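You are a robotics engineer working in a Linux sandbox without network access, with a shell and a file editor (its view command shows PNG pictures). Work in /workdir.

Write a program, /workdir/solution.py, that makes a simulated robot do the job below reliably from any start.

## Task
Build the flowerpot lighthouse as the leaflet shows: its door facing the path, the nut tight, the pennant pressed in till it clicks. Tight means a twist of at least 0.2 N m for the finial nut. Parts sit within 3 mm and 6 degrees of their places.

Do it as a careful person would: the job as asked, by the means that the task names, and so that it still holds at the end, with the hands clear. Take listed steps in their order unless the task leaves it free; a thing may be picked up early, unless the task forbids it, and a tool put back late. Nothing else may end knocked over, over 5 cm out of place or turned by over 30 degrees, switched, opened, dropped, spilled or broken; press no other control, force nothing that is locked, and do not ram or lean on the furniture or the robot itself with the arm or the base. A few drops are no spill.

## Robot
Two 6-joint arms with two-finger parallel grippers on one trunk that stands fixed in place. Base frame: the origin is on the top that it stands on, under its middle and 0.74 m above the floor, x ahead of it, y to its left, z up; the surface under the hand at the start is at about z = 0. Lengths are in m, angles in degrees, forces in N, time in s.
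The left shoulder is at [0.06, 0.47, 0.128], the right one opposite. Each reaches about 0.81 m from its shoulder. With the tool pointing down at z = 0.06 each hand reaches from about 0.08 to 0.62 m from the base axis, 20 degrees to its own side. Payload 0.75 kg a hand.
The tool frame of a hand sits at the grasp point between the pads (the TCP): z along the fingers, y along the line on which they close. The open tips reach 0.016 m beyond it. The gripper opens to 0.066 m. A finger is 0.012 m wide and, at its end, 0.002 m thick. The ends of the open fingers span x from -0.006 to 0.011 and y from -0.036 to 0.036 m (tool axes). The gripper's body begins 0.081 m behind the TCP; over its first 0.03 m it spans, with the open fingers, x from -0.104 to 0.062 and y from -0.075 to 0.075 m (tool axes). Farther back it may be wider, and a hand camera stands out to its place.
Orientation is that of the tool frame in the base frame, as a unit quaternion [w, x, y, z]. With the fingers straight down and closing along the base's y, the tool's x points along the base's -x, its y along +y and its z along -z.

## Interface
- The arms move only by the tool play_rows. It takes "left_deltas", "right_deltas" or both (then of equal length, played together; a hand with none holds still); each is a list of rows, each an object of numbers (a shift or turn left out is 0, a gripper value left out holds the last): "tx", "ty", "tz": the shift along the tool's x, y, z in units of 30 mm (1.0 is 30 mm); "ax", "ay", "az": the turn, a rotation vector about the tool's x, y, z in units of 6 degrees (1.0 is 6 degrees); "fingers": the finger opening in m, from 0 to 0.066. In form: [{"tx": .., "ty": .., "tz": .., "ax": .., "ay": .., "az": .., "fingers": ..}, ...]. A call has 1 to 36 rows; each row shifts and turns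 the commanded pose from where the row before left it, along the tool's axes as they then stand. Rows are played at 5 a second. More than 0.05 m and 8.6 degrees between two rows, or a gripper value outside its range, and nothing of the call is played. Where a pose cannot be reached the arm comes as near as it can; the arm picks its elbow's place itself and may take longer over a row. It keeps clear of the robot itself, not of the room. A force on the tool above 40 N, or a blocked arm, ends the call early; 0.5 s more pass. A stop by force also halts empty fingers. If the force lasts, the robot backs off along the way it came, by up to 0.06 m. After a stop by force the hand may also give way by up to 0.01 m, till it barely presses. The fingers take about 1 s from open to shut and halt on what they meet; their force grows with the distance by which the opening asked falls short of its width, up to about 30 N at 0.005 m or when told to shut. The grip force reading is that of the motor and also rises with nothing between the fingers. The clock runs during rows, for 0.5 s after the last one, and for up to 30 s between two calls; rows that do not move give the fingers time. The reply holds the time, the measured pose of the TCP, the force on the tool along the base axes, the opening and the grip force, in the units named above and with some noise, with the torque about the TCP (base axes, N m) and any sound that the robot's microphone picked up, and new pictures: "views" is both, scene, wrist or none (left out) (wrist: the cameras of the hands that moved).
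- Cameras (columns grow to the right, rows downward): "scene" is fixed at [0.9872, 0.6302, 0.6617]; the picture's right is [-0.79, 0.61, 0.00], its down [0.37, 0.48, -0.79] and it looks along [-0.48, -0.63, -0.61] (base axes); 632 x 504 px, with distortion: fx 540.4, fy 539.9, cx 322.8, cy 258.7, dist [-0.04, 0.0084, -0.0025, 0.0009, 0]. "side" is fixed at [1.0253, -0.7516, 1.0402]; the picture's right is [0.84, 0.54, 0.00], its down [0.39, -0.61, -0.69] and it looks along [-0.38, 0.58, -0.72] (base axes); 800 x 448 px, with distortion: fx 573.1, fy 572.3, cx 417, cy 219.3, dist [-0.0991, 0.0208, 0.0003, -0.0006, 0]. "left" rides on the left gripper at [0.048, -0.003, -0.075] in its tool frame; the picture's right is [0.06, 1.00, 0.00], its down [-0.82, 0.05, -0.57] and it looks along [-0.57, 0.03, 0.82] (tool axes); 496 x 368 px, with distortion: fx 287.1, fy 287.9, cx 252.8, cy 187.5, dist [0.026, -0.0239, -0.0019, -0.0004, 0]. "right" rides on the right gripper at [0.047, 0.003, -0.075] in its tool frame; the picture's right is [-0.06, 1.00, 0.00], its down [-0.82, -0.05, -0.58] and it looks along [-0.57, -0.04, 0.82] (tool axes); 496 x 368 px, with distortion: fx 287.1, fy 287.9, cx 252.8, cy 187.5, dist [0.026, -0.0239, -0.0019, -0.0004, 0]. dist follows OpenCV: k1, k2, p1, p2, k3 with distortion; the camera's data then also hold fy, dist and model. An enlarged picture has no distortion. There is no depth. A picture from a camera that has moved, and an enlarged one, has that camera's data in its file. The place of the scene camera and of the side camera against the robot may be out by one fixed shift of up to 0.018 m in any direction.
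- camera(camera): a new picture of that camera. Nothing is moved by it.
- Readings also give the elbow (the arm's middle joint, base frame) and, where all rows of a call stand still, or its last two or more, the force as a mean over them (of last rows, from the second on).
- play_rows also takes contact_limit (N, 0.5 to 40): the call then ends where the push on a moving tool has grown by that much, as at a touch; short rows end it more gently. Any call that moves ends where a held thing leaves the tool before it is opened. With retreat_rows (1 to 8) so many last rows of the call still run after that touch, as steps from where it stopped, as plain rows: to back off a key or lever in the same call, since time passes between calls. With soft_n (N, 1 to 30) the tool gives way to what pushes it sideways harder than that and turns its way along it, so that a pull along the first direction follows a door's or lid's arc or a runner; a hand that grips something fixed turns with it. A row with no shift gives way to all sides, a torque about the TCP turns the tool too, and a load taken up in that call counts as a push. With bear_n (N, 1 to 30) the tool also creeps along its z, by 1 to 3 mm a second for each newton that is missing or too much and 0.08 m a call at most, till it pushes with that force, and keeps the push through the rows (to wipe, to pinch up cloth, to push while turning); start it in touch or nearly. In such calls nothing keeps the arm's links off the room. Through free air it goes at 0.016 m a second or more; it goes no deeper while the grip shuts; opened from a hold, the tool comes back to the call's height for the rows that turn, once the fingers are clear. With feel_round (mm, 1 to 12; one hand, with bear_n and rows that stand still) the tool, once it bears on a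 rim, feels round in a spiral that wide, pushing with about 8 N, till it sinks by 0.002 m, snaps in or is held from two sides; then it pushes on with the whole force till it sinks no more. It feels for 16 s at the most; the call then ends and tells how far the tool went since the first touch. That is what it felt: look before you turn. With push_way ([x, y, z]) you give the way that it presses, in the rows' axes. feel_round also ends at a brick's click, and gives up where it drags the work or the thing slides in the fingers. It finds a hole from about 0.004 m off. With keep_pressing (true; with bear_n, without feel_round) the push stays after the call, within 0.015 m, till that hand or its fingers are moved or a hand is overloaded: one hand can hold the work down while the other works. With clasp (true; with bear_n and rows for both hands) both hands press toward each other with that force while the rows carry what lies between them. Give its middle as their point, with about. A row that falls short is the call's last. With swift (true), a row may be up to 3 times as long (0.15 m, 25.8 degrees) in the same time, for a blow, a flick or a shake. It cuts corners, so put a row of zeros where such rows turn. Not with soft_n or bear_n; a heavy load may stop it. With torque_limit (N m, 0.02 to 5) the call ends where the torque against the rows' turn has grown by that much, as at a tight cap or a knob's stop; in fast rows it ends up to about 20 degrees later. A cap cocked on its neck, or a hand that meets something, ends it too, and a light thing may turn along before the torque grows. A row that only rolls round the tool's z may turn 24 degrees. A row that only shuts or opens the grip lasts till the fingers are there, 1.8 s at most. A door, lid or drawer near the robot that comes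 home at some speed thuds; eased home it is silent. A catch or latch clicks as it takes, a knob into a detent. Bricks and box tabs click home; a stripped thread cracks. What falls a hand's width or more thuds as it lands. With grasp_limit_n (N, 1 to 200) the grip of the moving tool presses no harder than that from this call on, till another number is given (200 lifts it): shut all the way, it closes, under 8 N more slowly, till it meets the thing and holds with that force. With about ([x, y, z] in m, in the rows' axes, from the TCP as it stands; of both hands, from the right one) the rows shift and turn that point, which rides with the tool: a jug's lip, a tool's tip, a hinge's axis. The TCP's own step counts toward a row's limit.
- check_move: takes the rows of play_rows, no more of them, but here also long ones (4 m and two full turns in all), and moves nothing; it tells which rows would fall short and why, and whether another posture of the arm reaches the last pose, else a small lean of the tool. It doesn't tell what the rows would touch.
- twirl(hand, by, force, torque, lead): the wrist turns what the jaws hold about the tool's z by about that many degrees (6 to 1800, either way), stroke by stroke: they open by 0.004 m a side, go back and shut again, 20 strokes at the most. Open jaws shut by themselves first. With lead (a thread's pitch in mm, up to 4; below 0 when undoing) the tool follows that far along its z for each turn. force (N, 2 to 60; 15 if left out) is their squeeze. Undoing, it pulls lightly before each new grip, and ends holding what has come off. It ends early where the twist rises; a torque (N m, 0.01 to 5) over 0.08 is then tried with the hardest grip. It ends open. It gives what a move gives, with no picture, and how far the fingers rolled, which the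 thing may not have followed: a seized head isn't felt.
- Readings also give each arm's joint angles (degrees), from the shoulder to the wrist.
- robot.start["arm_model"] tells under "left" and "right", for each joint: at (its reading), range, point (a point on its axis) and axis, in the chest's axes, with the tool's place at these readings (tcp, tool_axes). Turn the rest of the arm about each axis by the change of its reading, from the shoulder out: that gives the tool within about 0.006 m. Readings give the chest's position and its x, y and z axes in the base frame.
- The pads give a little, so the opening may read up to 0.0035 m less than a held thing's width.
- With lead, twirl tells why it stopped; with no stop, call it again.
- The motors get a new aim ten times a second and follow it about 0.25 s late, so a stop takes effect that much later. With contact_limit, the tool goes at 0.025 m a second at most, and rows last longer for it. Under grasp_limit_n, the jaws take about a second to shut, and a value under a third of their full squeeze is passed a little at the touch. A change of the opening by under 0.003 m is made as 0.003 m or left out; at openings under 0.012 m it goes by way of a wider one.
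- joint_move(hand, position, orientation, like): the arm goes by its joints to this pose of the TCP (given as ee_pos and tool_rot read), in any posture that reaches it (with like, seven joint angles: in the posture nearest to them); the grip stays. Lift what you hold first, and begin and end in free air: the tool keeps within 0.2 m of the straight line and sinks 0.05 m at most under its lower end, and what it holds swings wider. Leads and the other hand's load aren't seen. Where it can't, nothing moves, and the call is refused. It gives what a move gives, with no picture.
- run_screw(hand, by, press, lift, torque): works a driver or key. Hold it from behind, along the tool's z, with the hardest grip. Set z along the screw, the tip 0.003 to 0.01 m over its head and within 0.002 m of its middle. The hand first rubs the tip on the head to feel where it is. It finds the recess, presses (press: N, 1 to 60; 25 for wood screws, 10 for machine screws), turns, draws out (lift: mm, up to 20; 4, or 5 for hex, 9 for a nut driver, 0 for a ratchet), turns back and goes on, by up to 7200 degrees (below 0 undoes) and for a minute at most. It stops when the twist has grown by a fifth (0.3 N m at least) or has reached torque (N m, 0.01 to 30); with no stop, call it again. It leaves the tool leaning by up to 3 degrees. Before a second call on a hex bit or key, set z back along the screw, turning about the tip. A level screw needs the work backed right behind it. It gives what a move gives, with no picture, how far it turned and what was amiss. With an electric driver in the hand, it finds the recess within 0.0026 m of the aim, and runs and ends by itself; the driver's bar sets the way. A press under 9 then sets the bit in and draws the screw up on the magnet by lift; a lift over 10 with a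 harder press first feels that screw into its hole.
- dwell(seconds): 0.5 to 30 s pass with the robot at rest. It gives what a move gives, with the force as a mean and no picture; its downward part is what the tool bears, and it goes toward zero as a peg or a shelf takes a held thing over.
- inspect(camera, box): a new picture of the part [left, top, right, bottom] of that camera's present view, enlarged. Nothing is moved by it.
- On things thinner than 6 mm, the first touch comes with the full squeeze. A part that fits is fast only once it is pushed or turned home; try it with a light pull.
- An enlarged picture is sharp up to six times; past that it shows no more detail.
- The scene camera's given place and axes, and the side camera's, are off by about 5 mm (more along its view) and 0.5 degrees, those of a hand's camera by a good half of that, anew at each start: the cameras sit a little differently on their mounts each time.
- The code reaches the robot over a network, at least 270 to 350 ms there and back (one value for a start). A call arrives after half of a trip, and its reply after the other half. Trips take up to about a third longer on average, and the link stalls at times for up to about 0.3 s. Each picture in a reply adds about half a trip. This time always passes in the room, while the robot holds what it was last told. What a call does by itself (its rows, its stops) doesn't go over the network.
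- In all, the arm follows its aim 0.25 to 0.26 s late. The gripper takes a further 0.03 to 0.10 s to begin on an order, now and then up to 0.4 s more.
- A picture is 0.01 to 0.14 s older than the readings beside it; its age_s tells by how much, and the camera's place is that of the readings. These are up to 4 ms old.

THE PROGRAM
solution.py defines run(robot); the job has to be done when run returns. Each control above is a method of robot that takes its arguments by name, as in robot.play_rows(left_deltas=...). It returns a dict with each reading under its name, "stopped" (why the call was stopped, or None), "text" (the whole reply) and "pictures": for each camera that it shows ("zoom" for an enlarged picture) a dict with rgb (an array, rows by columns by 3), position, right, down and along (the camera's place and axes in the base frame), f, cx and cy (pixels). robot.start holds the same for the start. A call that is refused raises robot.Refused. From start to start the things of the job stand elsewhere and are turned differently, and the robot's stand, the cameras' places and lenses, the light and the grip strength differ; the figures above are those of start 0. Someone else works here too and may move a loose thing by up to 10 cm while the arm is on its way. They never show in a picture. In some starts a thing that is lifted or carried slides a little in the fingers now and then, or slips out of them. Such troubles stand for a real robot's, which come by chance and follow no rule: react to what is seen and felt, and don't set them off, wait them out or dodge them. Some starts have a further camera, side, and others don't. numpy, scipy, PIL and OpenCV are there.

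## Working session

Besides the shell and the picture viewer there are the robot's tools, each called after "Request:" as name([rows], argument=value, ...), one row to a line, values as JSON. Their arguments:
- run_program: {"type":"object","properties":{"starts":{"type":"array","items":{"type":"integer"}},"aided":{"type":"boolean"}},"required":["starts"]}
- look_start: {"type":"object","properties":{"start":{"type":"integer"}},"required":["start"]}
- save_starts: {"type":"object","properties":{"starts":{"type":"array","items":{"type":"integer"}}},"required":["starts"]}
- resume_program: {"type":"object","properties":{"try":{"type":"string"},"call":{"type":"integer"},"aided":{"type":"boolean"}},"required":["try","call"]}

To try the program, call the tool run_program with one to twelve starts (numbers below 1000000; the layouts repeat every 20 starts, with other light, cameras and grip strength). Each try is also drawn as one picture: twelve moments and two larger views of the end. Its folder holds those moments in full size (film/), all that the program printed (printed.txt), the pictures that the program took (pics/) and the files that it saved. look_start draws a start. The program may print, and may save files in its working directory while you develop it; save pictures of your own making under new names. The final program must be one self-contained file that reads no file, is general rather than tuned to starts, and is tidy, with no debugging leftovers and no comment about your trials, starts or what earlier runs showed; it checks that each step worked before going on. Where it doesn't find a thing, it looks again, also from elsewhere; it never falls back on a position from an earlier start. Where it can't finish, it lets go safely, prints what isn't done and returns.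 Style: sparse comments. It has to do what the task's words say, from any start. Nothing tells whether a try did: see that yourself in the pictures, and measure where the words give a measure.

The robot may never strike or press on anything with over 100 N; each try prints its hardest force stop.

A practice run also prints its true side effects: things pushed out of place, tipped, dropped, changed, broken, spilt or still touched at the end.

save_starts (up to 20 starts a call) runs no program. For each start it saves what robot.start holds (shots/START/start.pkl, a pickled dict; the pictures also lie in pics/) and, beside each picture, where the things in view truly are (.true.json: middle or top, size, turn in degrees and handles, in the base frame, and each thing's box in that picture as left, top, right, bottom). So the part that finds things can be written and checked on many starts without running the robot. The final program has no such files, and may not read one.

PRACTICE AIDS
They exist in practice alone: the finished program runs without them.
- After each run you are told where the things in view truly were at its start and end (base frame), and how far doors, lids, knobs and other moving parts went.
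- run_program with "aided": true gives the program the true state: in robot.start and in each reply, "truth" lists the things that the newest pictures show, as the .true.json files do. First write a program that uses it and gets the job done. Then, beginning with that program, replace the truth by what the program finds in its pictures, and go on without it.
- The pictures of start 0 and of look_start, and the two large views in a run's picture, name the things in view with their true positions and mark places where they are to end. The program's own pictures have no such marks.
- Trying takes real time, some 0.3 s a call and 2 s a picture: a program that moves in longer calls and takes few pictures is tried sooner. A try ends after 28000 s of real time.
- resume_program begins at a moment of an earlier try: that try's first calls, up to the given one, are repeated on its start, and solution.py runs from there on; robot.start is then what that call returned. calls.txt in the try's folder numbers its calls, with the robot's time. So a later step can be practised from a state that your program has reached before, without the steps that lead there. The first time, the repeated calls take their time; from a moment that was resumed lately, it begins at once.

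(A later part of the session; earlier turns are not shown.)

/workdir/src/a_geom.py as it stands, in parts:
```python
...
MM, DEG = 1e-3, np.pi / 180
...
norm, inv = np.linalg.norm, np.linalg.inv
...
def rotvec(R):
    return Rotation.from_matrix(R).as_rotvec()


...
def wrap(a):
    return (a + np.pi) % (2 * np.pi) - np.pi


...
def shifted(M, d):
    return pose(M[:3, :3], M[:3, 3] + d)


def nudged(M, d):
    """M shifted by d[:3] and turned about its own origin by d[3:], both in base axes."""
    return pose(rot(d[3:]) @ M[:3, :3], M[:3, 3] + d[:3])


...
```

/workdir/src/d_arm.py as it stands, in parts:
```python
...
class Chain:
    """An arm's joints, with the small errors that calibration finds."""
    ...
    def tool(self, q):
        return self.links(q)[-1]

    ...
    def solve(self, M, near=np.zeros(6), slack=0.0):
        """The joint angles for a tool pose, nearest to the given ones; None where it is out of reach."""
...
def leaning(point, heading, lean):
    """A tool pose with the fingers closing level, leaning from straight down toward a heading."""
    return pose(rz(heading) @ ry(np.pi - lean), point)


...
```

```bash
cd /workdir; cat dev/load.py dev/tools.py dev/kin0.py dev/errfit.py dev/wristcal.py; cat dev/fitdims.py; cat solution.py | tail -60; nproc; free -g
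```

```text
import os
os.environ['OMP_NUM_THREADS']=os.environ['OPENBLAS_NUM_THREADS']='1'
for _f in ('src/a_geom.py','src/b_shapes.py','src/c_vision.py','src/d_arm.py','dev/tools.py'): exec(compile(open('/workdir/'+_f).read(),_f,'exec'))
import pickle,sys,glob,time,json,os
sys.path.insert(0,'/workdir')
from mont import mont
np.set_printoptions(precision=2,suppress=True,linewidth=200)
NAMES={'lighthouse base':'base','large tower pot':'large','medium tower pot':'medium','small tower pot':'small','wooden spacer':'spacer','gallery saucer':'saucer','lamp bead':'bead','lantern tube':'tube','lantern roof':'roof','toy hut':'hut','toy tree':'tree','finial nut':'nut','blue pennant':'pennant','ware board':'board'}
def overlay(view,things,others=(),zoom=1,crop=None,col=(0,255,0)):
    im=view.rgb[:,:,::-1].copy(); o=np.zeros(2)
    if crop is not None:
        c=view.project(things[0].middle); r=int(crop*things[0].shape.size/view.pixel(things[0].middle)); zoom=zoom/(2*r); o=np.round(c-r)
        im=cv2.warpAffine(im,np.array([[zoom,0,-o[0]*zoom],[0,zoom,-o[1]*zoom]]),(int(round(2*r*zoom)),)*2,flags=cv2.INTER_CUBIC)
    elif zoom!=1: im=cv2.warpAffine(im,np.array([[zoom,0,0],[0,zoom,0.]]),tuple(int(x*zoom) for x in view.size),flags=cv2.INTER_CUBIC)
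    g=np.clip(110/im.mean(),1,2.2); im=(255*(im/255.)**(1/g**0.8)).astype(np.uint8)
    for t in things:
        p,n=view.outline(t,[*things,*others])
        for u in (view.project(p)-o)*zoom: cv2.circle(im,tuple(int(x*16) for x in u),12,col,-1,cv2.LINE_AA,4)
    return im
import numpy as np, pickle, time
from scipy.spatial.transform import Rotation as Rot
D=np.pi/180
def rx(a): c,s=np.cos(a),np.sin(a); return np.array([[1,0,0],[0,c,-s],[0,s,c]])
def ry(a): c,s=np.cos(a),np.sin(a); return np.array([[c,0,s],[0,1,0],[-s,0,c]])
def rz(a): c,s=np.cos(a),np.sin(a); return np.array([[c,-s,0],[s,c,0],[0,0,1]])
def T(R=np.eye(3),p=(0,0,0)):
    M=np.eye(4); M[:3,:3]=R; M[:3,3]=p; return M
SG={'left':-1,'right':1}
def fk(hand,q):
    s=SG[hand]
    M=T(rz(s*q[0]),(0.06,-s*0.47,0.128))@T(ry(q[1]))@T(ry(q[2]),(0.05955,0,0.3))@T(rz(s*q[3]),(0,0,0.2))@T(ry(q[4]),(0,0,0.1))@T(rz(s*q[5]),(0,0,0.2))
    return M
def qs(r,hand): return np.array(r[hand+'_joint angles'])[[0,1,3,4,5,6]]*D
def pose(r,hand):
    w,x,y,z=r[hand+'_tool_rot']; return T(Rot.from_quat([x,y,z,w]).as_matrix(),r[hand+'_ee_pos'])
def quat(M):
    x,y,z,w=Rot.from_matrix(M[:3,:3]).as_quat(); return [float(w),float(x),float(y),float(z)]
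def lean(p,head,th,roll=0): return T(rz(head*D)@ry(np.pi-th*D)@rz(roll*D),p)
def radial(hand,p): return np.arctan2(p[1]+SG[hand]*0.47,p[0]-0.06)/D
def diff(A,B):
    return np.r_[(B[:3,3]-A[:3,3])*1000, Rot.from_matrix(B[:3,:3]@A[:3,:3].T).as_rotvec()/D]
def rows(A,B,step=0.03,ang=6,n=None):
    rv=Rot.from_matrix(A[:3,:3].T@B[:3,:3]).as_rotvec(); dp=B[:3,3]-A[:3,3]
    n=n or max(1,int(np.ceil(max(np.linalg.norm(dp)/step,np.linalg.norm(rv)/D/ang))))
    out=[];R=A[:3,:3]
    for i in range(n):
        t=R.T@dp/n/0.03; a=rv/n/D/6
        out.append(dict(tx=float(t[0]),ty=float(t[1]),tz=float(t[2]),ax=float(a[0]),ay=float(a[1]),az=float(a[2])))
        R=R@Rot.from_rotvec(rv/n).as_matrix()
    return out
np.set_printoptions(precision=2,suppress=True,linewidth=200)
class Rec:
    def __init__(s,robot): s.r=robot; s.log=[('start',{},robot.start)]; s.Refused=robot.Refused; s.start=robot.start
    def __getattr__(s,n):
        f=getattr(s.r,n)
        def g(**k):
            t=time.time(); r=f(**k); r['wall']=time.time()-t; s.log.append((n,k,r)); return r
        return g
    def save(s): pickle.dump(s.log,open('log.pkl','wb'))
def boxat(P,p,rad):
    d=np.array(p)-P['position']; z=d@P['along']; u=P['cx']+P['f']*(d@P['right'])/z; v=P['cy']+P['f']*(d@P['down'])/z
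    H,W=P['rgb'].shape[:2]; r=P['f']*rad/z; b=np.array([u-r*W/H,v-r,u+r*W/H,v+r])
    return [int(np.clip(b[0],0,W-8)),int(np.clip(b[1],0,H-8)),int(np.clip(b[2],8,W)),int(np.clip(b[3],8,H))]
exec(open('/workdir/dev/load.py').read())
from dev.kin0 import SG,T
from scipy.optimize import least_squares
def frames(hand,q):
    s=SG[hand]; M=[T(rz(s*q[0]),(0.06,-s*0.47,0.128))]
    for X in(T(ry(q[1])),T(ry(q[2]),(0.05955,0,0.3)),T(rz(s*q[3]),(0,0,0.2)),T(ry(q[4]),(0,0,0.1)),T(rz(s*q[5]),(0,0,0.2))): M.append(M[-1]@X)
    return M
COM=[(0,0,0),(0.02,0,0.2),(0,0,0.105),(0,0,0.05),(0,0,0.047),(-0.02,0,-0.09)]; MASS=[0,0.8,0.79,0.32,0.41,0.75]
def grav(hand,q):
    M=frames(hand,q); s=SG[hand]; ax=[s*M[0][:3,2],M[1][:3,1],M[2][:3,1],s*M[3][:3,2],M[4][:3,1],s*M[5][:3,2]]
    return np.array([sum(np.cross(carry(M[k],np.array(COM[k]))-M[j][:3,3],[0,0,-9.81*MASS[k]])@ax[j] for k in range(j,6)) for j in range(6)])
if __name__=='__main__':
  data=pickle.load(open('dev/wrist.pkl','rb'))
  for run in('005_start8','005_start10'):
    for h in('left','right'):
        Dd=[d for d in data if d[0]==run and d[1]==h]; mount=inv(Dd[0][3])@Dd[0][4]
        G=np.array([grav(h,d[2]) for d in Dd]); Q=np.array([d[2] for d in Dd]); dq=np.sign(np.diff(Q,axis=0,prepend=Q[:1]))
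        def res(x,raw=False):
            r=[]
            for d,g,sg in zip(Dd,G,dq):
                q=d[2]+(x[:6]+x[18:24]*g+x[24:30]*np.tanh(g/0.03)+x[30:36]*sg+x[36:42]*(d[2]-Q.mean(0)))*DEG
                Mt=frames(h,q)[-1]; Mt=shifted(turned_about(Mt,rot(x[9:12]*DEG),np.array([.06,-SG[h]*.47,0])),x[6:9]*MM)
                e=gap(Mt@nudged(mount,x[12:18]*spread(1,1)),d[5])
                r.append(e/spread(1,1) if raw else np.linalg.cholesky(inv(d[6]+np.diag(spread(.3,.08)**2))).T@e)
            return np.array(r)
        for name,sg in (('off',np.r_[[2]*6,[5]*3,[.3]*3,[3]*3,[.5]*3,[1e-4]*24]),('+mountrot',np.r_[[2]*6,[5]*3,[.3]*3,[3]*3,[3]*3,[1e-4]*24]),('+sag',np.r_[[2]*6,[5]*3,[.3]*3,[3]*3,[3]*3,[0,.2,.3,1,1,2],[1e-4]*18]+1e-4),('+lash',np.r_[[2]*6,[5]*3,[.3]*3,[3]*3,[3]*3,[0,.2,.3,1,1,2],[0,.3,0,.5,0,.5],[.2]*6,[1e-4]*6]+1e-4),('+gain',np.r_[[2]*6,[5]*3,[.3]*3,[3]*3,[3]*3,[0,.2,.3,1,1,2],[0,.3,0,.5,0,.5],[.2]*6,[1]*6]+1e-4)):
            s=least_squares(lambda y:np.r_[res(y*sg).ravel(),y],np.zeros(42),loss='soft_l1'); x=s.x*sg
            print(run[-2:],h[0],name,'cost %.0f'%s.cost,'med',np.median(np.abs(res(x,True)),0)*1.48)
            if name in('+lash',): print('    off',x[:6],'base',x[6:12],'mount',x[12:18],'\n    sag',x[18:24],'lash',x[24:30],'dir',x[30:36])
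exec(open('/workdir/dev/fitdims.py').read().split("if __name__")[0])
from dev import kin0
out=[]
for run in('005_start8','005_start10'):
    L,cams,views,th=place(run); last=None
    for m,k,r in L:
        if 'left_ee_pos' in r: last=r
        if m=='camera':
            h=k['camera']; P=r['pictures'][h]; C0=camera_pose(P); c=Frame(C0); v=View(P,c); best=None
            use=[t for t in th if t.name not in('tube','pennant','tree')]
            for it in range(3):
                c.pose=C0; hunt(c,use,[v],spread(6,3)); fit(use,[v],{c:spread(8,3)}); s=np.mean([match(t,[v],th)[0] for t in use])
                if best is None or s>best[0]: best=s,c.pose
            c.pose=best[1]; cov=fit(use,[v],{c:spread(8,3)},reaches=(3,2,2))[c]
            out.append((run,h,kin0.qs(last,h),kin0.pose(last,h),C0,c.pose,cov,best[0]))
            g=gap(C0,c.pose); R=kin0.pose(last,h)[:3,:3]
            if len(out)%22<8: print(run[-2:],h[0],'%.2f'%best[0],(kin0.qs(last,h)/DEG).round(),g[:3]/MM,'rot(tool)',R.T@g[3:]/DEG)
pickle.dump(out,open('dev/wrist.pkl','wb'))
exec(open('/workdir/dev/load.py').read())
from scipy.spatial import cKDTree
def setup(run):
    L=pickle.load(open(f'runs/{run}/log.pkl','rb')); cams={}; views=[]
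    for m,k,r in L[:60]:
        if m=='inspect' and len(views)<32:
            P=r['pictures']['zoom']; c=cams.setdefault(k['camera'],Frame(camera_pose(P))); views.append(View(P,c))
    tr=[t for t in L[0][2]['truth'] if t['name'] in NAMES]
    tr+=[t for t in L[-1][2].get('truth',[]) if t['name']=='ware board' and not any(x['centre']==t['centre'] for x in tr)]
    th=[]
    for t in tr:
        n=NAMES[t['name']]; s=SH[n]; R=rz(t['yaw']*DEG)
        c=np.array(t['centre'],float)
        if n=='board': c[2]=0.0045
        f=Frame(pose(R,c-R@s.middle),s,n); f.t=t; th.append(f)
    return L,cams,views,th
def place(run):
    L,cams,views,th=setup(run)
    big=[t for t in th if t.name in('base','board')]; up=[t for t in th if t.t['tilt']==0 and t.name not in('tube','board','base')]
    m0={c:c.pose for c in cams.values()}|{t:t.pose for t in th}
    for c in cams.values():
        vs=[v for v in views if v.camera is c][:3]; hunt(c,big+up,vs,spread(10,0.4))
    wide=[v for i,v in enumerate(views) if i%16<3]
    fr={c:spread(15,0.6) for c in cams.values()}|{t:np.r_[[.4*MM]*2,.05*MM,1e-4,1e-4,(0.4 if t in big else 1)*DEG] for t in big+up}
    fit(big+up,wide,fr,means=m0); fit(big+up,wide,fr,means=m0)
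    for k,c in cams.items(): print(k,gap(m0[c],c.pose)/spread(1,1))
    small=[t for t in th if t not in big]
    for i,t in enumerate(small):
        t.views=[views[3+i],views[19+i]]
        if t.t['tilt']>0:
            best=None; cen=np.array(t.t['centre'])
            for a in np.arange(0,360,30)*DEG:
              for sp in ((0,) if t.name not in('pennant','hut','large') else ((90,-90) if t.name=='pennant' else (0,))):
                R=rot(np.array([np.cos(a),np.sin(a),0])*t.t['tilt']*DEG)@rz(t.t['yaw']*DEG if t.name!='pennant' else a+(sp+90)*DEG)
                t.pose=pose(R,cen-R@t.shape.middle); hunt(t,[t],t.views,spread(2,8),th,200); fit([t],t.views,{t:spread(2,8)},th); s=match(t,t.views,th)[0]
                if best is None or s>best[0]: best=s,t.pose
            t.pose=best[1]
        fit([t],t.views,{t:spread(2,3)},th)
    for t in big: t.views=wide
    return L,cams,views,th
def tune(name,inst,reach,fixed=()):
    p,f=DIM[name]; keys=[k for k in p if k not in fixed]; A=[];b=[];W=[]; nI=len(inst)
    sh=[f(p|{k:p[k]+0.2}) for k in keys]
    for i,(t,th) in enumerate(inst):
        for v in t.views:
            pts,n=v.outline(t,th,500)
            if len(pts)<5: continue
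            off,cl=v.find_edges(pts,n,reach); u=v.project(pts); row=np.zeros((len(pts),len(keys)+6*nI))
            def dist(s):
                q,tg=s.outline(carry(inv(t.pose),v.eye),max(0.0002,s.size/300)); q=carry(t.pose,q); d,j=cKDTree(q).query(pts); tg=tg[j]@t.pose[:3,:3].T
                e=pts-q[j]; e-=tg*np.sum(e*tg,1)[:,None]; return np.sum((v.project(pts-e)-u)*n,1)
            d0=dist(t.shape)
            for k,s in enumerate(sh): row[:,k]=np.clip((dist(s)-d0)/0.2,-1.5*MM/v.pixel(t.middle),1.5*MM/v.pixel(t.middle))
            g=v.pull(pts,n); row[:,len(keys)+6*i:len(keys)+6*i+6]=np.c_[g,np.cross(pts-t.pose[:3,3],g)]*spread(1,1)
            A.append(row); b.append(off); W.append(cl)
    A=np.vstack(A); b=np.concatenate(b); W=np.concatenate(W); x=np.zeros(A.shape[1])
    pr=np.r_[np.ones(len(keys))*8,np.concatenate([[4,4,4,1,1,1] if t.t['tilt'] else [4,4,200,200,200,1] for t,_ in inst])]
    for sc in (1,.6,.4):
        w=W/(1+((b-A@x)/(sc*reach))**2)**2; x=np.linalg.solve(A.T@(A*w[:,None])+np.diag(pr),A.T@(w*b))
    for k,d in zip(keys,x): p[k]=round(float(p[k]+d),2)
    SH[name]=f(p)
    for i,(t,_) in enumerate(inst): t.shape=SH[name]; t.pose=nudged(t.pose,x[len(keys)+6*i:][:6]*spread(1,1))
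if __name__=='__main__':
    S=[place(r) for r in('005_start8','005_start10')]; ims=[]
    for name in DIM:
        inst=[(t,s[3]) for s in S for t in s[3] if t.name==name]
        for reach in(6,5,4,3,2,2): tune(name,inst,reach,('H','hp') if name in('tree',) else ())
        print(name,DIM[name][0],[round(match(t,t.views,th)[0],2) for t,th in inst])
        if name not in('base','board'): ims+=[overlay(v,[t],th,300,0.9) for t,th in inst[:1]+inst[-1:] for v in t.views][:3]
    json.dump({k:v[0] for k,v in DIM.items()},open('dev/dims.json','w'))
    mont(ims[:18],6,'/tmp/m.png'); mont(ims[18:],6,'/tmp/m2.png')
        x, y, z = (M[:3, 3] - 0.2 * M[:3, 2] - self.root[:3, 3]) @ self.root[:3, :3]
        upper, span, crook = 0.30585, np.sqrt(x * x + y * y + z * z), 0.19595
        if not 0.15 < span < upper + 0.3:
            return None
        waist = np.arctan2(y, x)
        elbow = np.arccos((span ** 2 - upper ** 2 - 0.09) / (0.6 * upper)) + crook
        shoulder = (np.arctan2(np.hypot(x, y), z) - crook
                    - np.arccos(min((span ** 2 + upper ** 2 - 0.09) / (2 * span * upper), 1)))
        W = ry(-shoulder - elbow) @ rz(-waist) @ R
        a, b, c = np.arctan2(W[1, 2], W[0, 2]), np.arccos(min(W[2, 2], 1)), np.arctan2(W[2, 1], -W[2, 0])
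        s, best = self.sign, None
        for roll, bend, twist in ((a, b, c), (a + np.pi, -b, c + np.pi)):
            q = wrap(np.array([s * waist, shoulder, elbow, s * roll, bend, s * twist]) - self.offsets)
            if (q > LIMITS[0] - slack).all() and (q < LIMITS[1] + slack).all():
                if best is None or norm(q - near) < norm(best - near):
                    best = q
        return best

    def refine(self, M, q, rounds=3):
        """Joint angles near q for a tool pose; at a straight wrist the place is kept rather than the turn."""
        w = 1 / spread(1, 1)
        for _ in range(rounds):
            J = self.jacobian(q) * w[:, None]
            q = q + np.linalg.solve(J.T @ J + 20 * np.eye(6), J.T @ (gap(self.tool(q), M) * w))
        return q


def leaning(point, heading, lean):
    """A tool pose with the fingers closing level, leaning from straight down toward a heading."""
    return pose(rz(heading) @ ry(np.pi - lean), point)


def between(A, B, shift=0.01, turn=4 * DEG):
    d = gap(A, B)
    n = int(max(norm(d[:3]) / shift, norm(d[3:]) / turn)) + 1
    return [nudged(A, d * k / n) for k in range(1, n + 1)]
import pickle,time
def run(robot):
    h='right'; ch=Chain(1); out=[]
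    def rd(r): return np.array(r[h+'_joint angles'])[[0,1,3,4,5,6]]*DEG
    def row(A,B):
        t=A[:3,:3].T@(B[:3,3]-A[:3,3])/0.03; a=rotvec(A[:3,:3].T@B[:3,:3])/DEG/6
        return dict(zip('tx ty tz ax ay az'.split(),map(float,np.r_[t,a])))
    p=[0.5,-0.25,0.3]; C=leaning(p,50*DEG,45*DEG); qc=ch.solve(C); x,y,z,w=Rotation.from_matrix(C[:3,:3]).as_quat()
    r=robot.joint_move(hand=h,position=p,orientation=[w,x,y,z],like=np.insert(qc/DEG,2,0).tolist()); q0=qc.copy()
    def go(qs,tag):
        nonlocal qc
        rows=[]
        for q in qs: rows.append(row(ch.tool(qc),ch.tool(q))); qc=q
        r=robot.play_rows(right_deltas=rows); out.append((tag,qc,rd(r),np.array(r[h+'_ee_pos'])))
    u=np.array([1,1,-1,1,1,1])*DEG
    for rep in range(2):
        for k in list(range(0,22))+list(range(22,0,-1)): go([q0+u*k*0.15],'sweep')
    for rep in range(4):
        for k in(0,2): go([q0+u*k]*3,'rep')
    b=np.array([.3,.6,.5,.3,.3,.35])*DEG
    for rep in range(12):
        q=q0+RNG.uniform(-1,1,6)*1.2*DEG
        go([q]+[q+b*a for a in(1.4,1.4,-1.25,-1.25,1.1,1.1,-.95,-.95,.8,.8,-.6,-.6,0)],'dither')
    pickle.dump(out,open('id.pkl','wb'))
2
               total        used        free      shared  buff/cache   available
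Mem:               3           0           3           0           0           3
Swap:              0           0           0
```

View /workdir/start0/pics/000_scene.png

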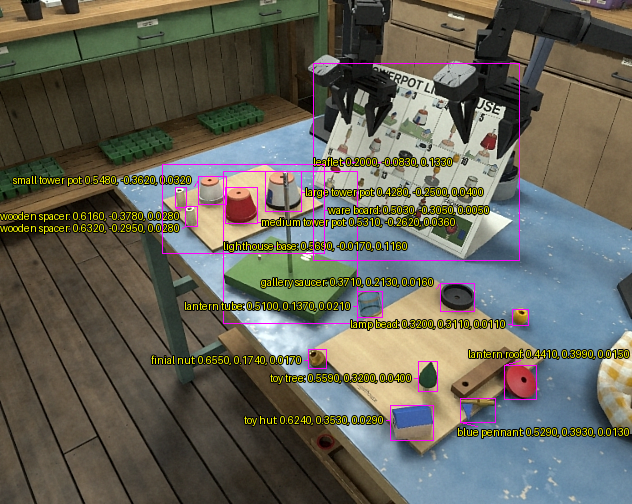

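View /workdir/start0/pics/000_side.png

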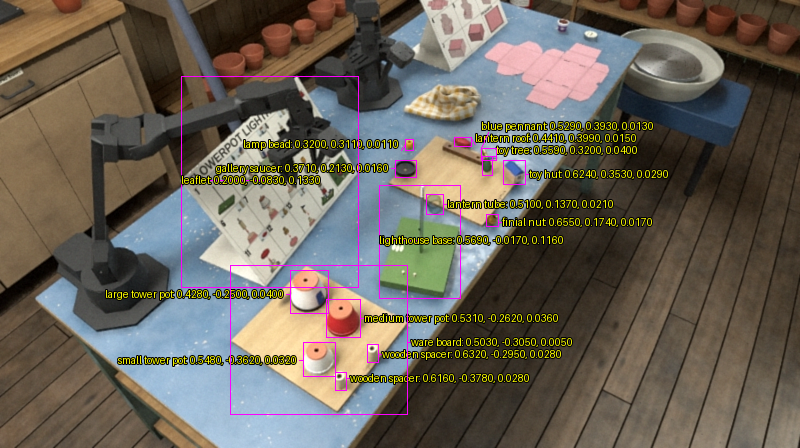

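```bash
cd /workdir; cat > /tmp/a.py <<'E'
exec(open('/workdir/dev/load.py').read())
for s in range(20):
    tr={}
    for f in glob.glob(f'shots/{s}/pics/*.true.json'):
        d=json.load(open(f)); d=d if isinstance(d,list) else d.get('things',d)
        for t in d: tr[(t['name'],tuple(t.get('centre',t.get('top',()))))]=t
    b=[t for t in tr.values() if t['name']=='lighthouse base'][0]; c=np.array(b['centre'][:2])
    lf=[t for t in tr.values() if t['name']=='leaflet'][0]
    lp=[t for t in tr.values() if t['name']=='large tower pot'][0]
    hu=[t for t in tr.values() if t['name']=='toy hut'][0]
    print(s,c*1000,'yaw',b['yaw'],'DL %.3f DR %.3f'%(norm(c-[.06,.47]),norm(c-[.06,-.47])),'leaf',np.array(lf['centre'][:2])*1000,lf['yaw'],'pot dyaw %.0f'%(wrap((lp['yaw']-b['yaw'])*DEG)/DEG),'hut dyaw %.0f'%(wrap(2*(hu['yaw']-b['yaw'])*DEG)/DEG/2))
out=pickle.load(open('runs/007_start1/id.pkl','rb'))
ch=Chain(1)
for tag,qc,q,p in out[:30]: print(tag,(qc-out[0][1])/DEG,q/DEG,p*1000,(ch.tool(q)[:3,3]-p)*1000)
E
python3 /tmp/a.py
```

```text
0 [569. -17.] yaw -70.0 DL 0.704 DR 0.681 leaf [200. -83.] 98.0 pot dyaw 160 hut dyaw -49
1 [525.  -7.] yaw -57.0 DL 0.666 DR 0.656 leaf [187. -47.] 94.0 pot dyaw -176 hut dyaw -30
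2 [547.  14.] yaw 5.0 DL 0.667 DR 0.687 leaf [258.   1.] 91.0 pot dyaw 77 hut dyaw -60
3 [543. -99.] yaw -62.0 DL 0.746 DR 0.609 leaf [186. -93.] 96.0 pot dyaw 152 hut dyaw 69
4 [553. -99.] yaw 168.0 DL 0.753 DR 0.617 leaf [188. -51.] 88.0 pot dyaw -81 hut dyaw 58
5 [510.   0.] yaw 90.0 DL 0.651 DR 0.651 leaf [215. -42.] 85.0 pot dyaw 23 hut dyaw -53
6 [552.  -8.] yaw 18.0 DL 0.686 DR 0.675 leaf [216.  -2.] 86.0 pot dyaw 69 hut dyaw -25
7 [477. -95.] yaw 91.0 DL 0.702 DR 0.561 leaf [ 212. -126.] 94.0 pot dyaw 89 hut dyaw -81
8 [487. -95.] yaw 86.0 DL 0.708 DR 0.568 leaf [219.  -6.] 90.0 pot dyaw 82 hut dyaw -66
9 [ 528. -109.] yaw 96.0 DL 0.744 DR 0.591 leaf [181. -89.] 88.0 pot dyaw -10 hut dyaw -2
10 [497.  -3.] yaw 88.0 DL 0.644 DR 0.640 leaf [213. -36.] 84.0 pot dyaw -86 hut dyaw 17
11 [ 472. -104.] yaw 90.0 DL 0.707 DR 0.551 leaf [196. -87.] 83.0 pot dyaw -134 hut dyaw 14
12 [ 538. -100.] yaw -142.0 DL 0.744 DR 0.604 leaf [171. 830.] 90.0 pot dyaw 56 hut dyaw 88
13 [476. -87.] yaw 163.0 DL 0.695 DR 0.565 leaf [ 187. -124.] 89.0 pot dyaw -148 hut dyaw -12
14 [471. -38.] yaw -178.0 DL 0.653 DR 0.596 leaf [232. -54.] 92.0 pot dyaw 116 hut dyaw -26
15 [ 502. -100.] yaw -3.0 DL 0.721 DR 0.576 leaf [193. -80.] 88.0 pot dyaw -39 hut dyaw -79
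16 [537. -12.] yaw 161.0 DL 0.678 DR 0.661 leaf [189. -11.] 83.0 pot dyaw -173 hut dyaw 28
17 [570.  45.] yaw 159.0 DL 0.664 DR 0.725 leaf [216. -74.] 94.0 pot dyaw -113 hut dyaw -27
18 [529.   8.] yaw 160.0 DL 0.658 DR 0.670 leaf [214.  11.] 91.0 pot dyaw -21 hut dyaw 46
19 [578. -87.] yaw 144.0 DL 0.761 DR 0.644 leaf [281.   0.] 89.0 pot dyaw -49 hut dyaw -53
sweep [0. 0. 0. 0. 0. 0.] [ 17.7   1.8  86.6  26.8  56.2 -39.6] [ 498.6 -251.8  289.2] [-0.12  0.4  -0.02]
sweep [ 0.15  0.15 -0.15  0.15  0.15  0.15] [ 17.7   1.9  86.6  26.8  56.1 -39.6] [ 499.1 -251.8  289.3] [-0.05  0.48 -0.79]
sweep [ 0.3  0.3 -0.3  0.3  0.3  0.3] [ 17.7   1.9  86.5  27.2  56.  -39.9] [ 499.  -250.3  289.7] [0.25 0.04 0.25]
sweep [ 0.45  0.45 -0.45  0.45  0.45  0.45] [ 18.    2.3  86.2  27.1  56.3 -39.9] [ 499.3 -247.7  288.1] [-0.27  0.05 -0.05]
sweep [ 0.6  0.6 -0.6  0.6  0.6  0.6] [ 18.    2.5  86.1  27.5  56.3 -39.8] [ 499.4 -246.6  287.9] [ 0.05  0.17 -0.29]
sweep [ 0.75  0.75 -0.75  0.75  0.75  0.75] [ 18.1   2.9  85.5  27.6  57.1 -39.7] [ 498.7 -244.8  287.6] [ 0.3   0.14 -0.34]
sweep [ 0.9  0.9 -0.9  0.9  0.9  0.9] [ 18.5   2.9  85.5  27.6  56.8 -39.3] [ 497.8 -242.   288.3] [ 0.52  0.42 -0.51]
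sweep [ 1.05  1.05 -1.05  1.05  1.05  1.05] [ 18.5   2.9  85.5  27.9  56.8 -39.1] [ 497.9 -240.9  288.1] [0.16 0.05 0.09]
sweep [ 1.2  1.2 -1.2  1.2  1.2  1.2] [ 18.5   3.3  84.9  28.   57.6 -39.1] [ 497.9 -239.8  287.8] [ 0.08 -0.06  0.04]
sweep [ 1.35  1.35 -1.35  1.35  1.35  1.35] [ 18.9   3.4  84.9  28.   57.5 -38.8] [ 497.  -236.5  287.8] [-0.08 -0.2  -0.64]
sweep [ 1.5  1.5 -1.5  1.5  1.5  1.5] [ 19.    3.4  84.9  28.5  57.3 -38.7] [ 496.9 -234.9  288.5] [-0.22  0.2  -0.3 ]
sweep [ 1.65  1.65 -1.65  1.65  1.65  1.65] [ 19.1   3.4  84.9  28.6  57.2 -38.6] [ 496.8 -233.9  288.6] [-0.32  0.21 -0.08]
sweep [ 1.8  1.8 -1.8  1.8  1.8  1.8] [ 19.3   3.6  84.9  28.8  57.4 -38.6] [ 495.2 -231.7  286.9] [ 0.2   0.18 -0.16]
sweep [ 1.95  1.95 -1.95  1.95  1.95  1.95] [ 19.4   3.8  84.9  29.   57.8 -38.6] [ 494.4 -230.5  285. ] [-0.29  0.36 -0.36]
sweep [ 2.1  2.1 -2.1  2.1  2.1  2.1] [ 19.5   3.9  84.8  29.   57.8 -38.6] [ 493.9 -229.4  284.9] [ 0.27  0.19 -0.4 ]
sweep [ 2.25  2.25 -2.25  2.25  2.25  2.25] [ 19.6   3.9  84.8  29.3  57.8 -38.5] [ 493.4 -227.7  285.6] [ 0.08 -0.03 -0.67]
sweep [ 2.4  2.4 -2.4  2.4  2.4  2.4] [ 19.7   4.2  84.5  29.4  58.3 -38.4] [ 492.6 -226.4  284. ] [ 0.29  0.12 -0.19]
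sweep [ 2.55  2.55 -2.55  2.55  2.55  2.55] [ 19.9   4.2  84.5  29.6  58.3 -38.1] [ 491.9 -224.1  284.5] [-0.04 -0.18 -0.39]
sweep [ 2.7  2.7 -2.7  2.7  2.7  2.7] [ 20.2   4.7  84.   29.7  58.6 -37.9] [ 491.9 -221.1  283.5] [ 0.06  0.15 -0.46]
sweep [ 2.85  2.85 -2.85  2.85  2.85  2.85] [ 20.4   4.8  83.8  29.8  58.6 -37.6] [ 491.5 -219.3  283.7] [0.21 0.37 0.05]
sweep [ 3.  3. -3.  3.  3.  3.] [ 20.5   4.9  83.6  29.8  59.  -37.1] [ 491.1 -218.4  283.5] [-0.36  0.41  0.15]
sweep [ 3.15  3.15 -3.15  3.15  3.15  3.15] [ 20.6   5.   83.6  30.   59.  -37.1] [ 490.8 -217.3  283.2] [-0.43  0.64 -0.11]
sweep [ 3.3  3.3 -3.3  3.3  3.3  3.3] [ 20.7   5.2  83.5  30.5  59.1 -37.1] [ 489.9 -214.9  283. ] [-0.02  0.45 -0.32]
sweep [ 3.15  3.15 -3.15  3.15  3.15  3.15] [ 20.7   5.2  83.3  29.8  59.2 -36.7] [ 490.  -215.8  283.3] [ 0.68 -0.19 -0.42]
sweep [ 3.  3. -3.  3.  3.  3.] [ 20.7   5.2  83.3  29.8  58.9 -36.7] [ 491.4 -215.9  283.9] [ 0.21 -0.03 -0.53]
sweep [ 2.85  2.85 -2.85  2.85  2.85  2.85] [ 20.7   5.2  83.3  29.8  58.9 -36.8] [ 491.4 -215.9  283.9] [ 0.21 -0.03 -0.53]
sweep [ 2.7  2.7 -2.7  2.7  2.7  2.7] [ 20.7   5.2  83.3  29.8  58.7 -37.2] [ 491.9 -215.8  284.2] [ 0.32 -0.09 -0.5 ]
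sweep [ 2.55  2.55 -2.55  2.55  2.55  2.55] [ 20.5   5.2  83.6  29.7  58.6 -37.5] [ 493.2 -218.1  282.5] [-0.37  0.23 -0.92]
sweep [ 2.4  2.4 -2.4  2.4  2.4  2.4] [ 20.5   5.2  83.6  29.1  58.3 -37.5] [ 494.4 -219.8  281.8] [-0.09  0.53 -0.6 ]
sweep [ 2.25  2.25 -2.25  2.25  2.25  2.25] [ 20.3   5.2  83.6  29.1  58.3 -37.6] [ 495.1 -221.5  282. ] [ 0.08  0.72 -0.8 ]
```

```bash
cd /workdir; cat src/a_geom.py src/d_arm.py > solution.py; cat >> solution.py <<'E'
import pickle,time
def run(robot):
    h='right'; ch=Chain(1); out=[]
    def rd(r): return np.array(r[h+'_joint angles'])[[0,1,3,4,5,6]]*DEG
    def row(A,B):
        t=A[:3,:3].T@(B[:3,3]-A[:3,3])/0.03; a=rotvec(A[:3,:3].T@B[:3,:3])/DEG/6
        return dict(zip('tx ty tz ax ay az'.split(),map(float,np.r_[t,a])))
    p=[0.5,-0.25,0.3]; C=leaning(p,50*DEG,45*DEG); qc=ch.solve(C); x,y,z,w=Rotation.from_matrix(C[:3,:3]).as_quat()
    r=robot.joint_move(hand=h,position=p,orientation=[w,x,y,z],like=np.insert(qc/DEG,2,0).tolist()); C0=C.copy()
    def log(tag,r): out.append((tag,r['clock'],ch.solve(C,qc),rd(r),np.array(r[h+'_ee_pos']),r[h+'_tool_rot'],C.copy(),r[h+'_ft_force']))
    def go(Ms,tag):
        nonlocal C
        rows=[]
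        for M in Ms: rows.append(row(C,M)); C=M
        log(tag,robot.play_rows(right_deltas=rows))
    log('jm',r)
    for k in range(6): log('dwell',robot.dwell(seconds=1))
    for k in range(8): go([C],'zero')
    for k in range(8): go([shifted(C,[0,0,-0.05*MM])],'tiny')
    for k in range(24): go([shifted(C,[0,0,-1*MM])],'down1')
    for k in range(6): log('dwell',robot.dwell(seconds=1))
    for k in range(16): go([shifted(C,[0,0,1*MM])],'up1')
    for k in range(12): go([nudged(C,np.r_[0,0,0,0,0.15*DEG,0])],'turn')
    for k in range(6): go([shifted(C,[0,0,-1*MM*j]) for j in range(1,11)],'down10')
    pickle.dump(out,open('id.pkl','wb'))
E
```

```text
(no output)
```

Request:
run_program(starts=[1])

```text
start 1: the program ran to its end; ended at 115 s after 87 calls; force stops 0; side effects: none; picture: runs/008_start1/film.png
truly, at the start (base frame, m): lighthouse base middle [0.525, -0.007, 0.116], turned -57.0 degrees; large tower pot middle [0.435, -0.274, 0.04], turned 127.0 degrees; medium tower pot middle [0.458, -0.401, 0.036], turned -43.0 degrees; small tower pot middle [0.627, -0.3, 0.032], turned -77.0 degrees; wooden spacer middle [0.56, -0.397, 0.028], turned 104.0 degrees; wooden spacer middle [0.553, -0.243, 0.028], turned 75.0 degrees; gallery saucer middle [0.404, 0.279, 0.016], turned -108.0 degrees; lamp bead middle [0.344, 0.389, 0.011], turned 81.0 degrees; lantern tube middle [0.528, 0.194, 0.025], turned -41.0 degrees; lantern roof middle [0.485, 0.266, 0.019], turned -65.0 degrees; toy hut middle [0.614, 0.199, 0.029], turned -87.0 degrees; toy tree middle [0.543, 0.384, 0.04], turned 112.0 degrees; finial nut middle [0.463, 0.379, 0.022], turned 162.0 degrees; blue pennant middle [0.621, 0.33, 0.013], turned 160.0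 degrees; leaflet middle [0.187, -0.047, 0.133], turned 94.0 degrees; ware board middle [0.5, 0.27, 0.012], turned 90.0 degrees
truly, at the end (base frame, m): lighthouse base middle [0.525, -0.007, 0.116], turned -57.0 degrees; large tower pot middle [0.435, -0.274, 0.04], turned 127.0 degrees; medium tower pot middle [0.458, -0.401, 0.036], turned -43.0 degrees; small tower pot middle [0.627, -0.3, 0.032], turned -77.0 degrees; wooden spacer middle [0.56, -0.397, 0.028], turned 104.0 degrees; wooden spacer middle [0.553, -0.243, 0.028], turned 75.0 degrees; gallery saucer middle [0.404, 0.279, 0.016], turned -108.0 degrees; lamp bead middle [0.344, 0.389, 0.011], turned 81.0 degrees; lantern tube middle [0.528, 0.194, 0.025], turned -41.0 degrees; lantern roof middle [0.485, 0.266, 0.019], turned -65.0 degrees; toy hut middle [0.614, 0.199, 0.029], turned -87.0 degrees; toy tree middle [0.543, 0.384, 0.04], turned 112.0 degrees; finial nut middle [0.463, 0.379, 0.022], turned 162.0 degrees; blue pennant middle [0.621, 0.33, 0.013], turned 160.0 degrees; ware board middle [0.501, -0.297, 0.005], turned 91.0 degrees; leaflet middle [0.187, -0.047, 0.133], turned 94.0 degrees
```

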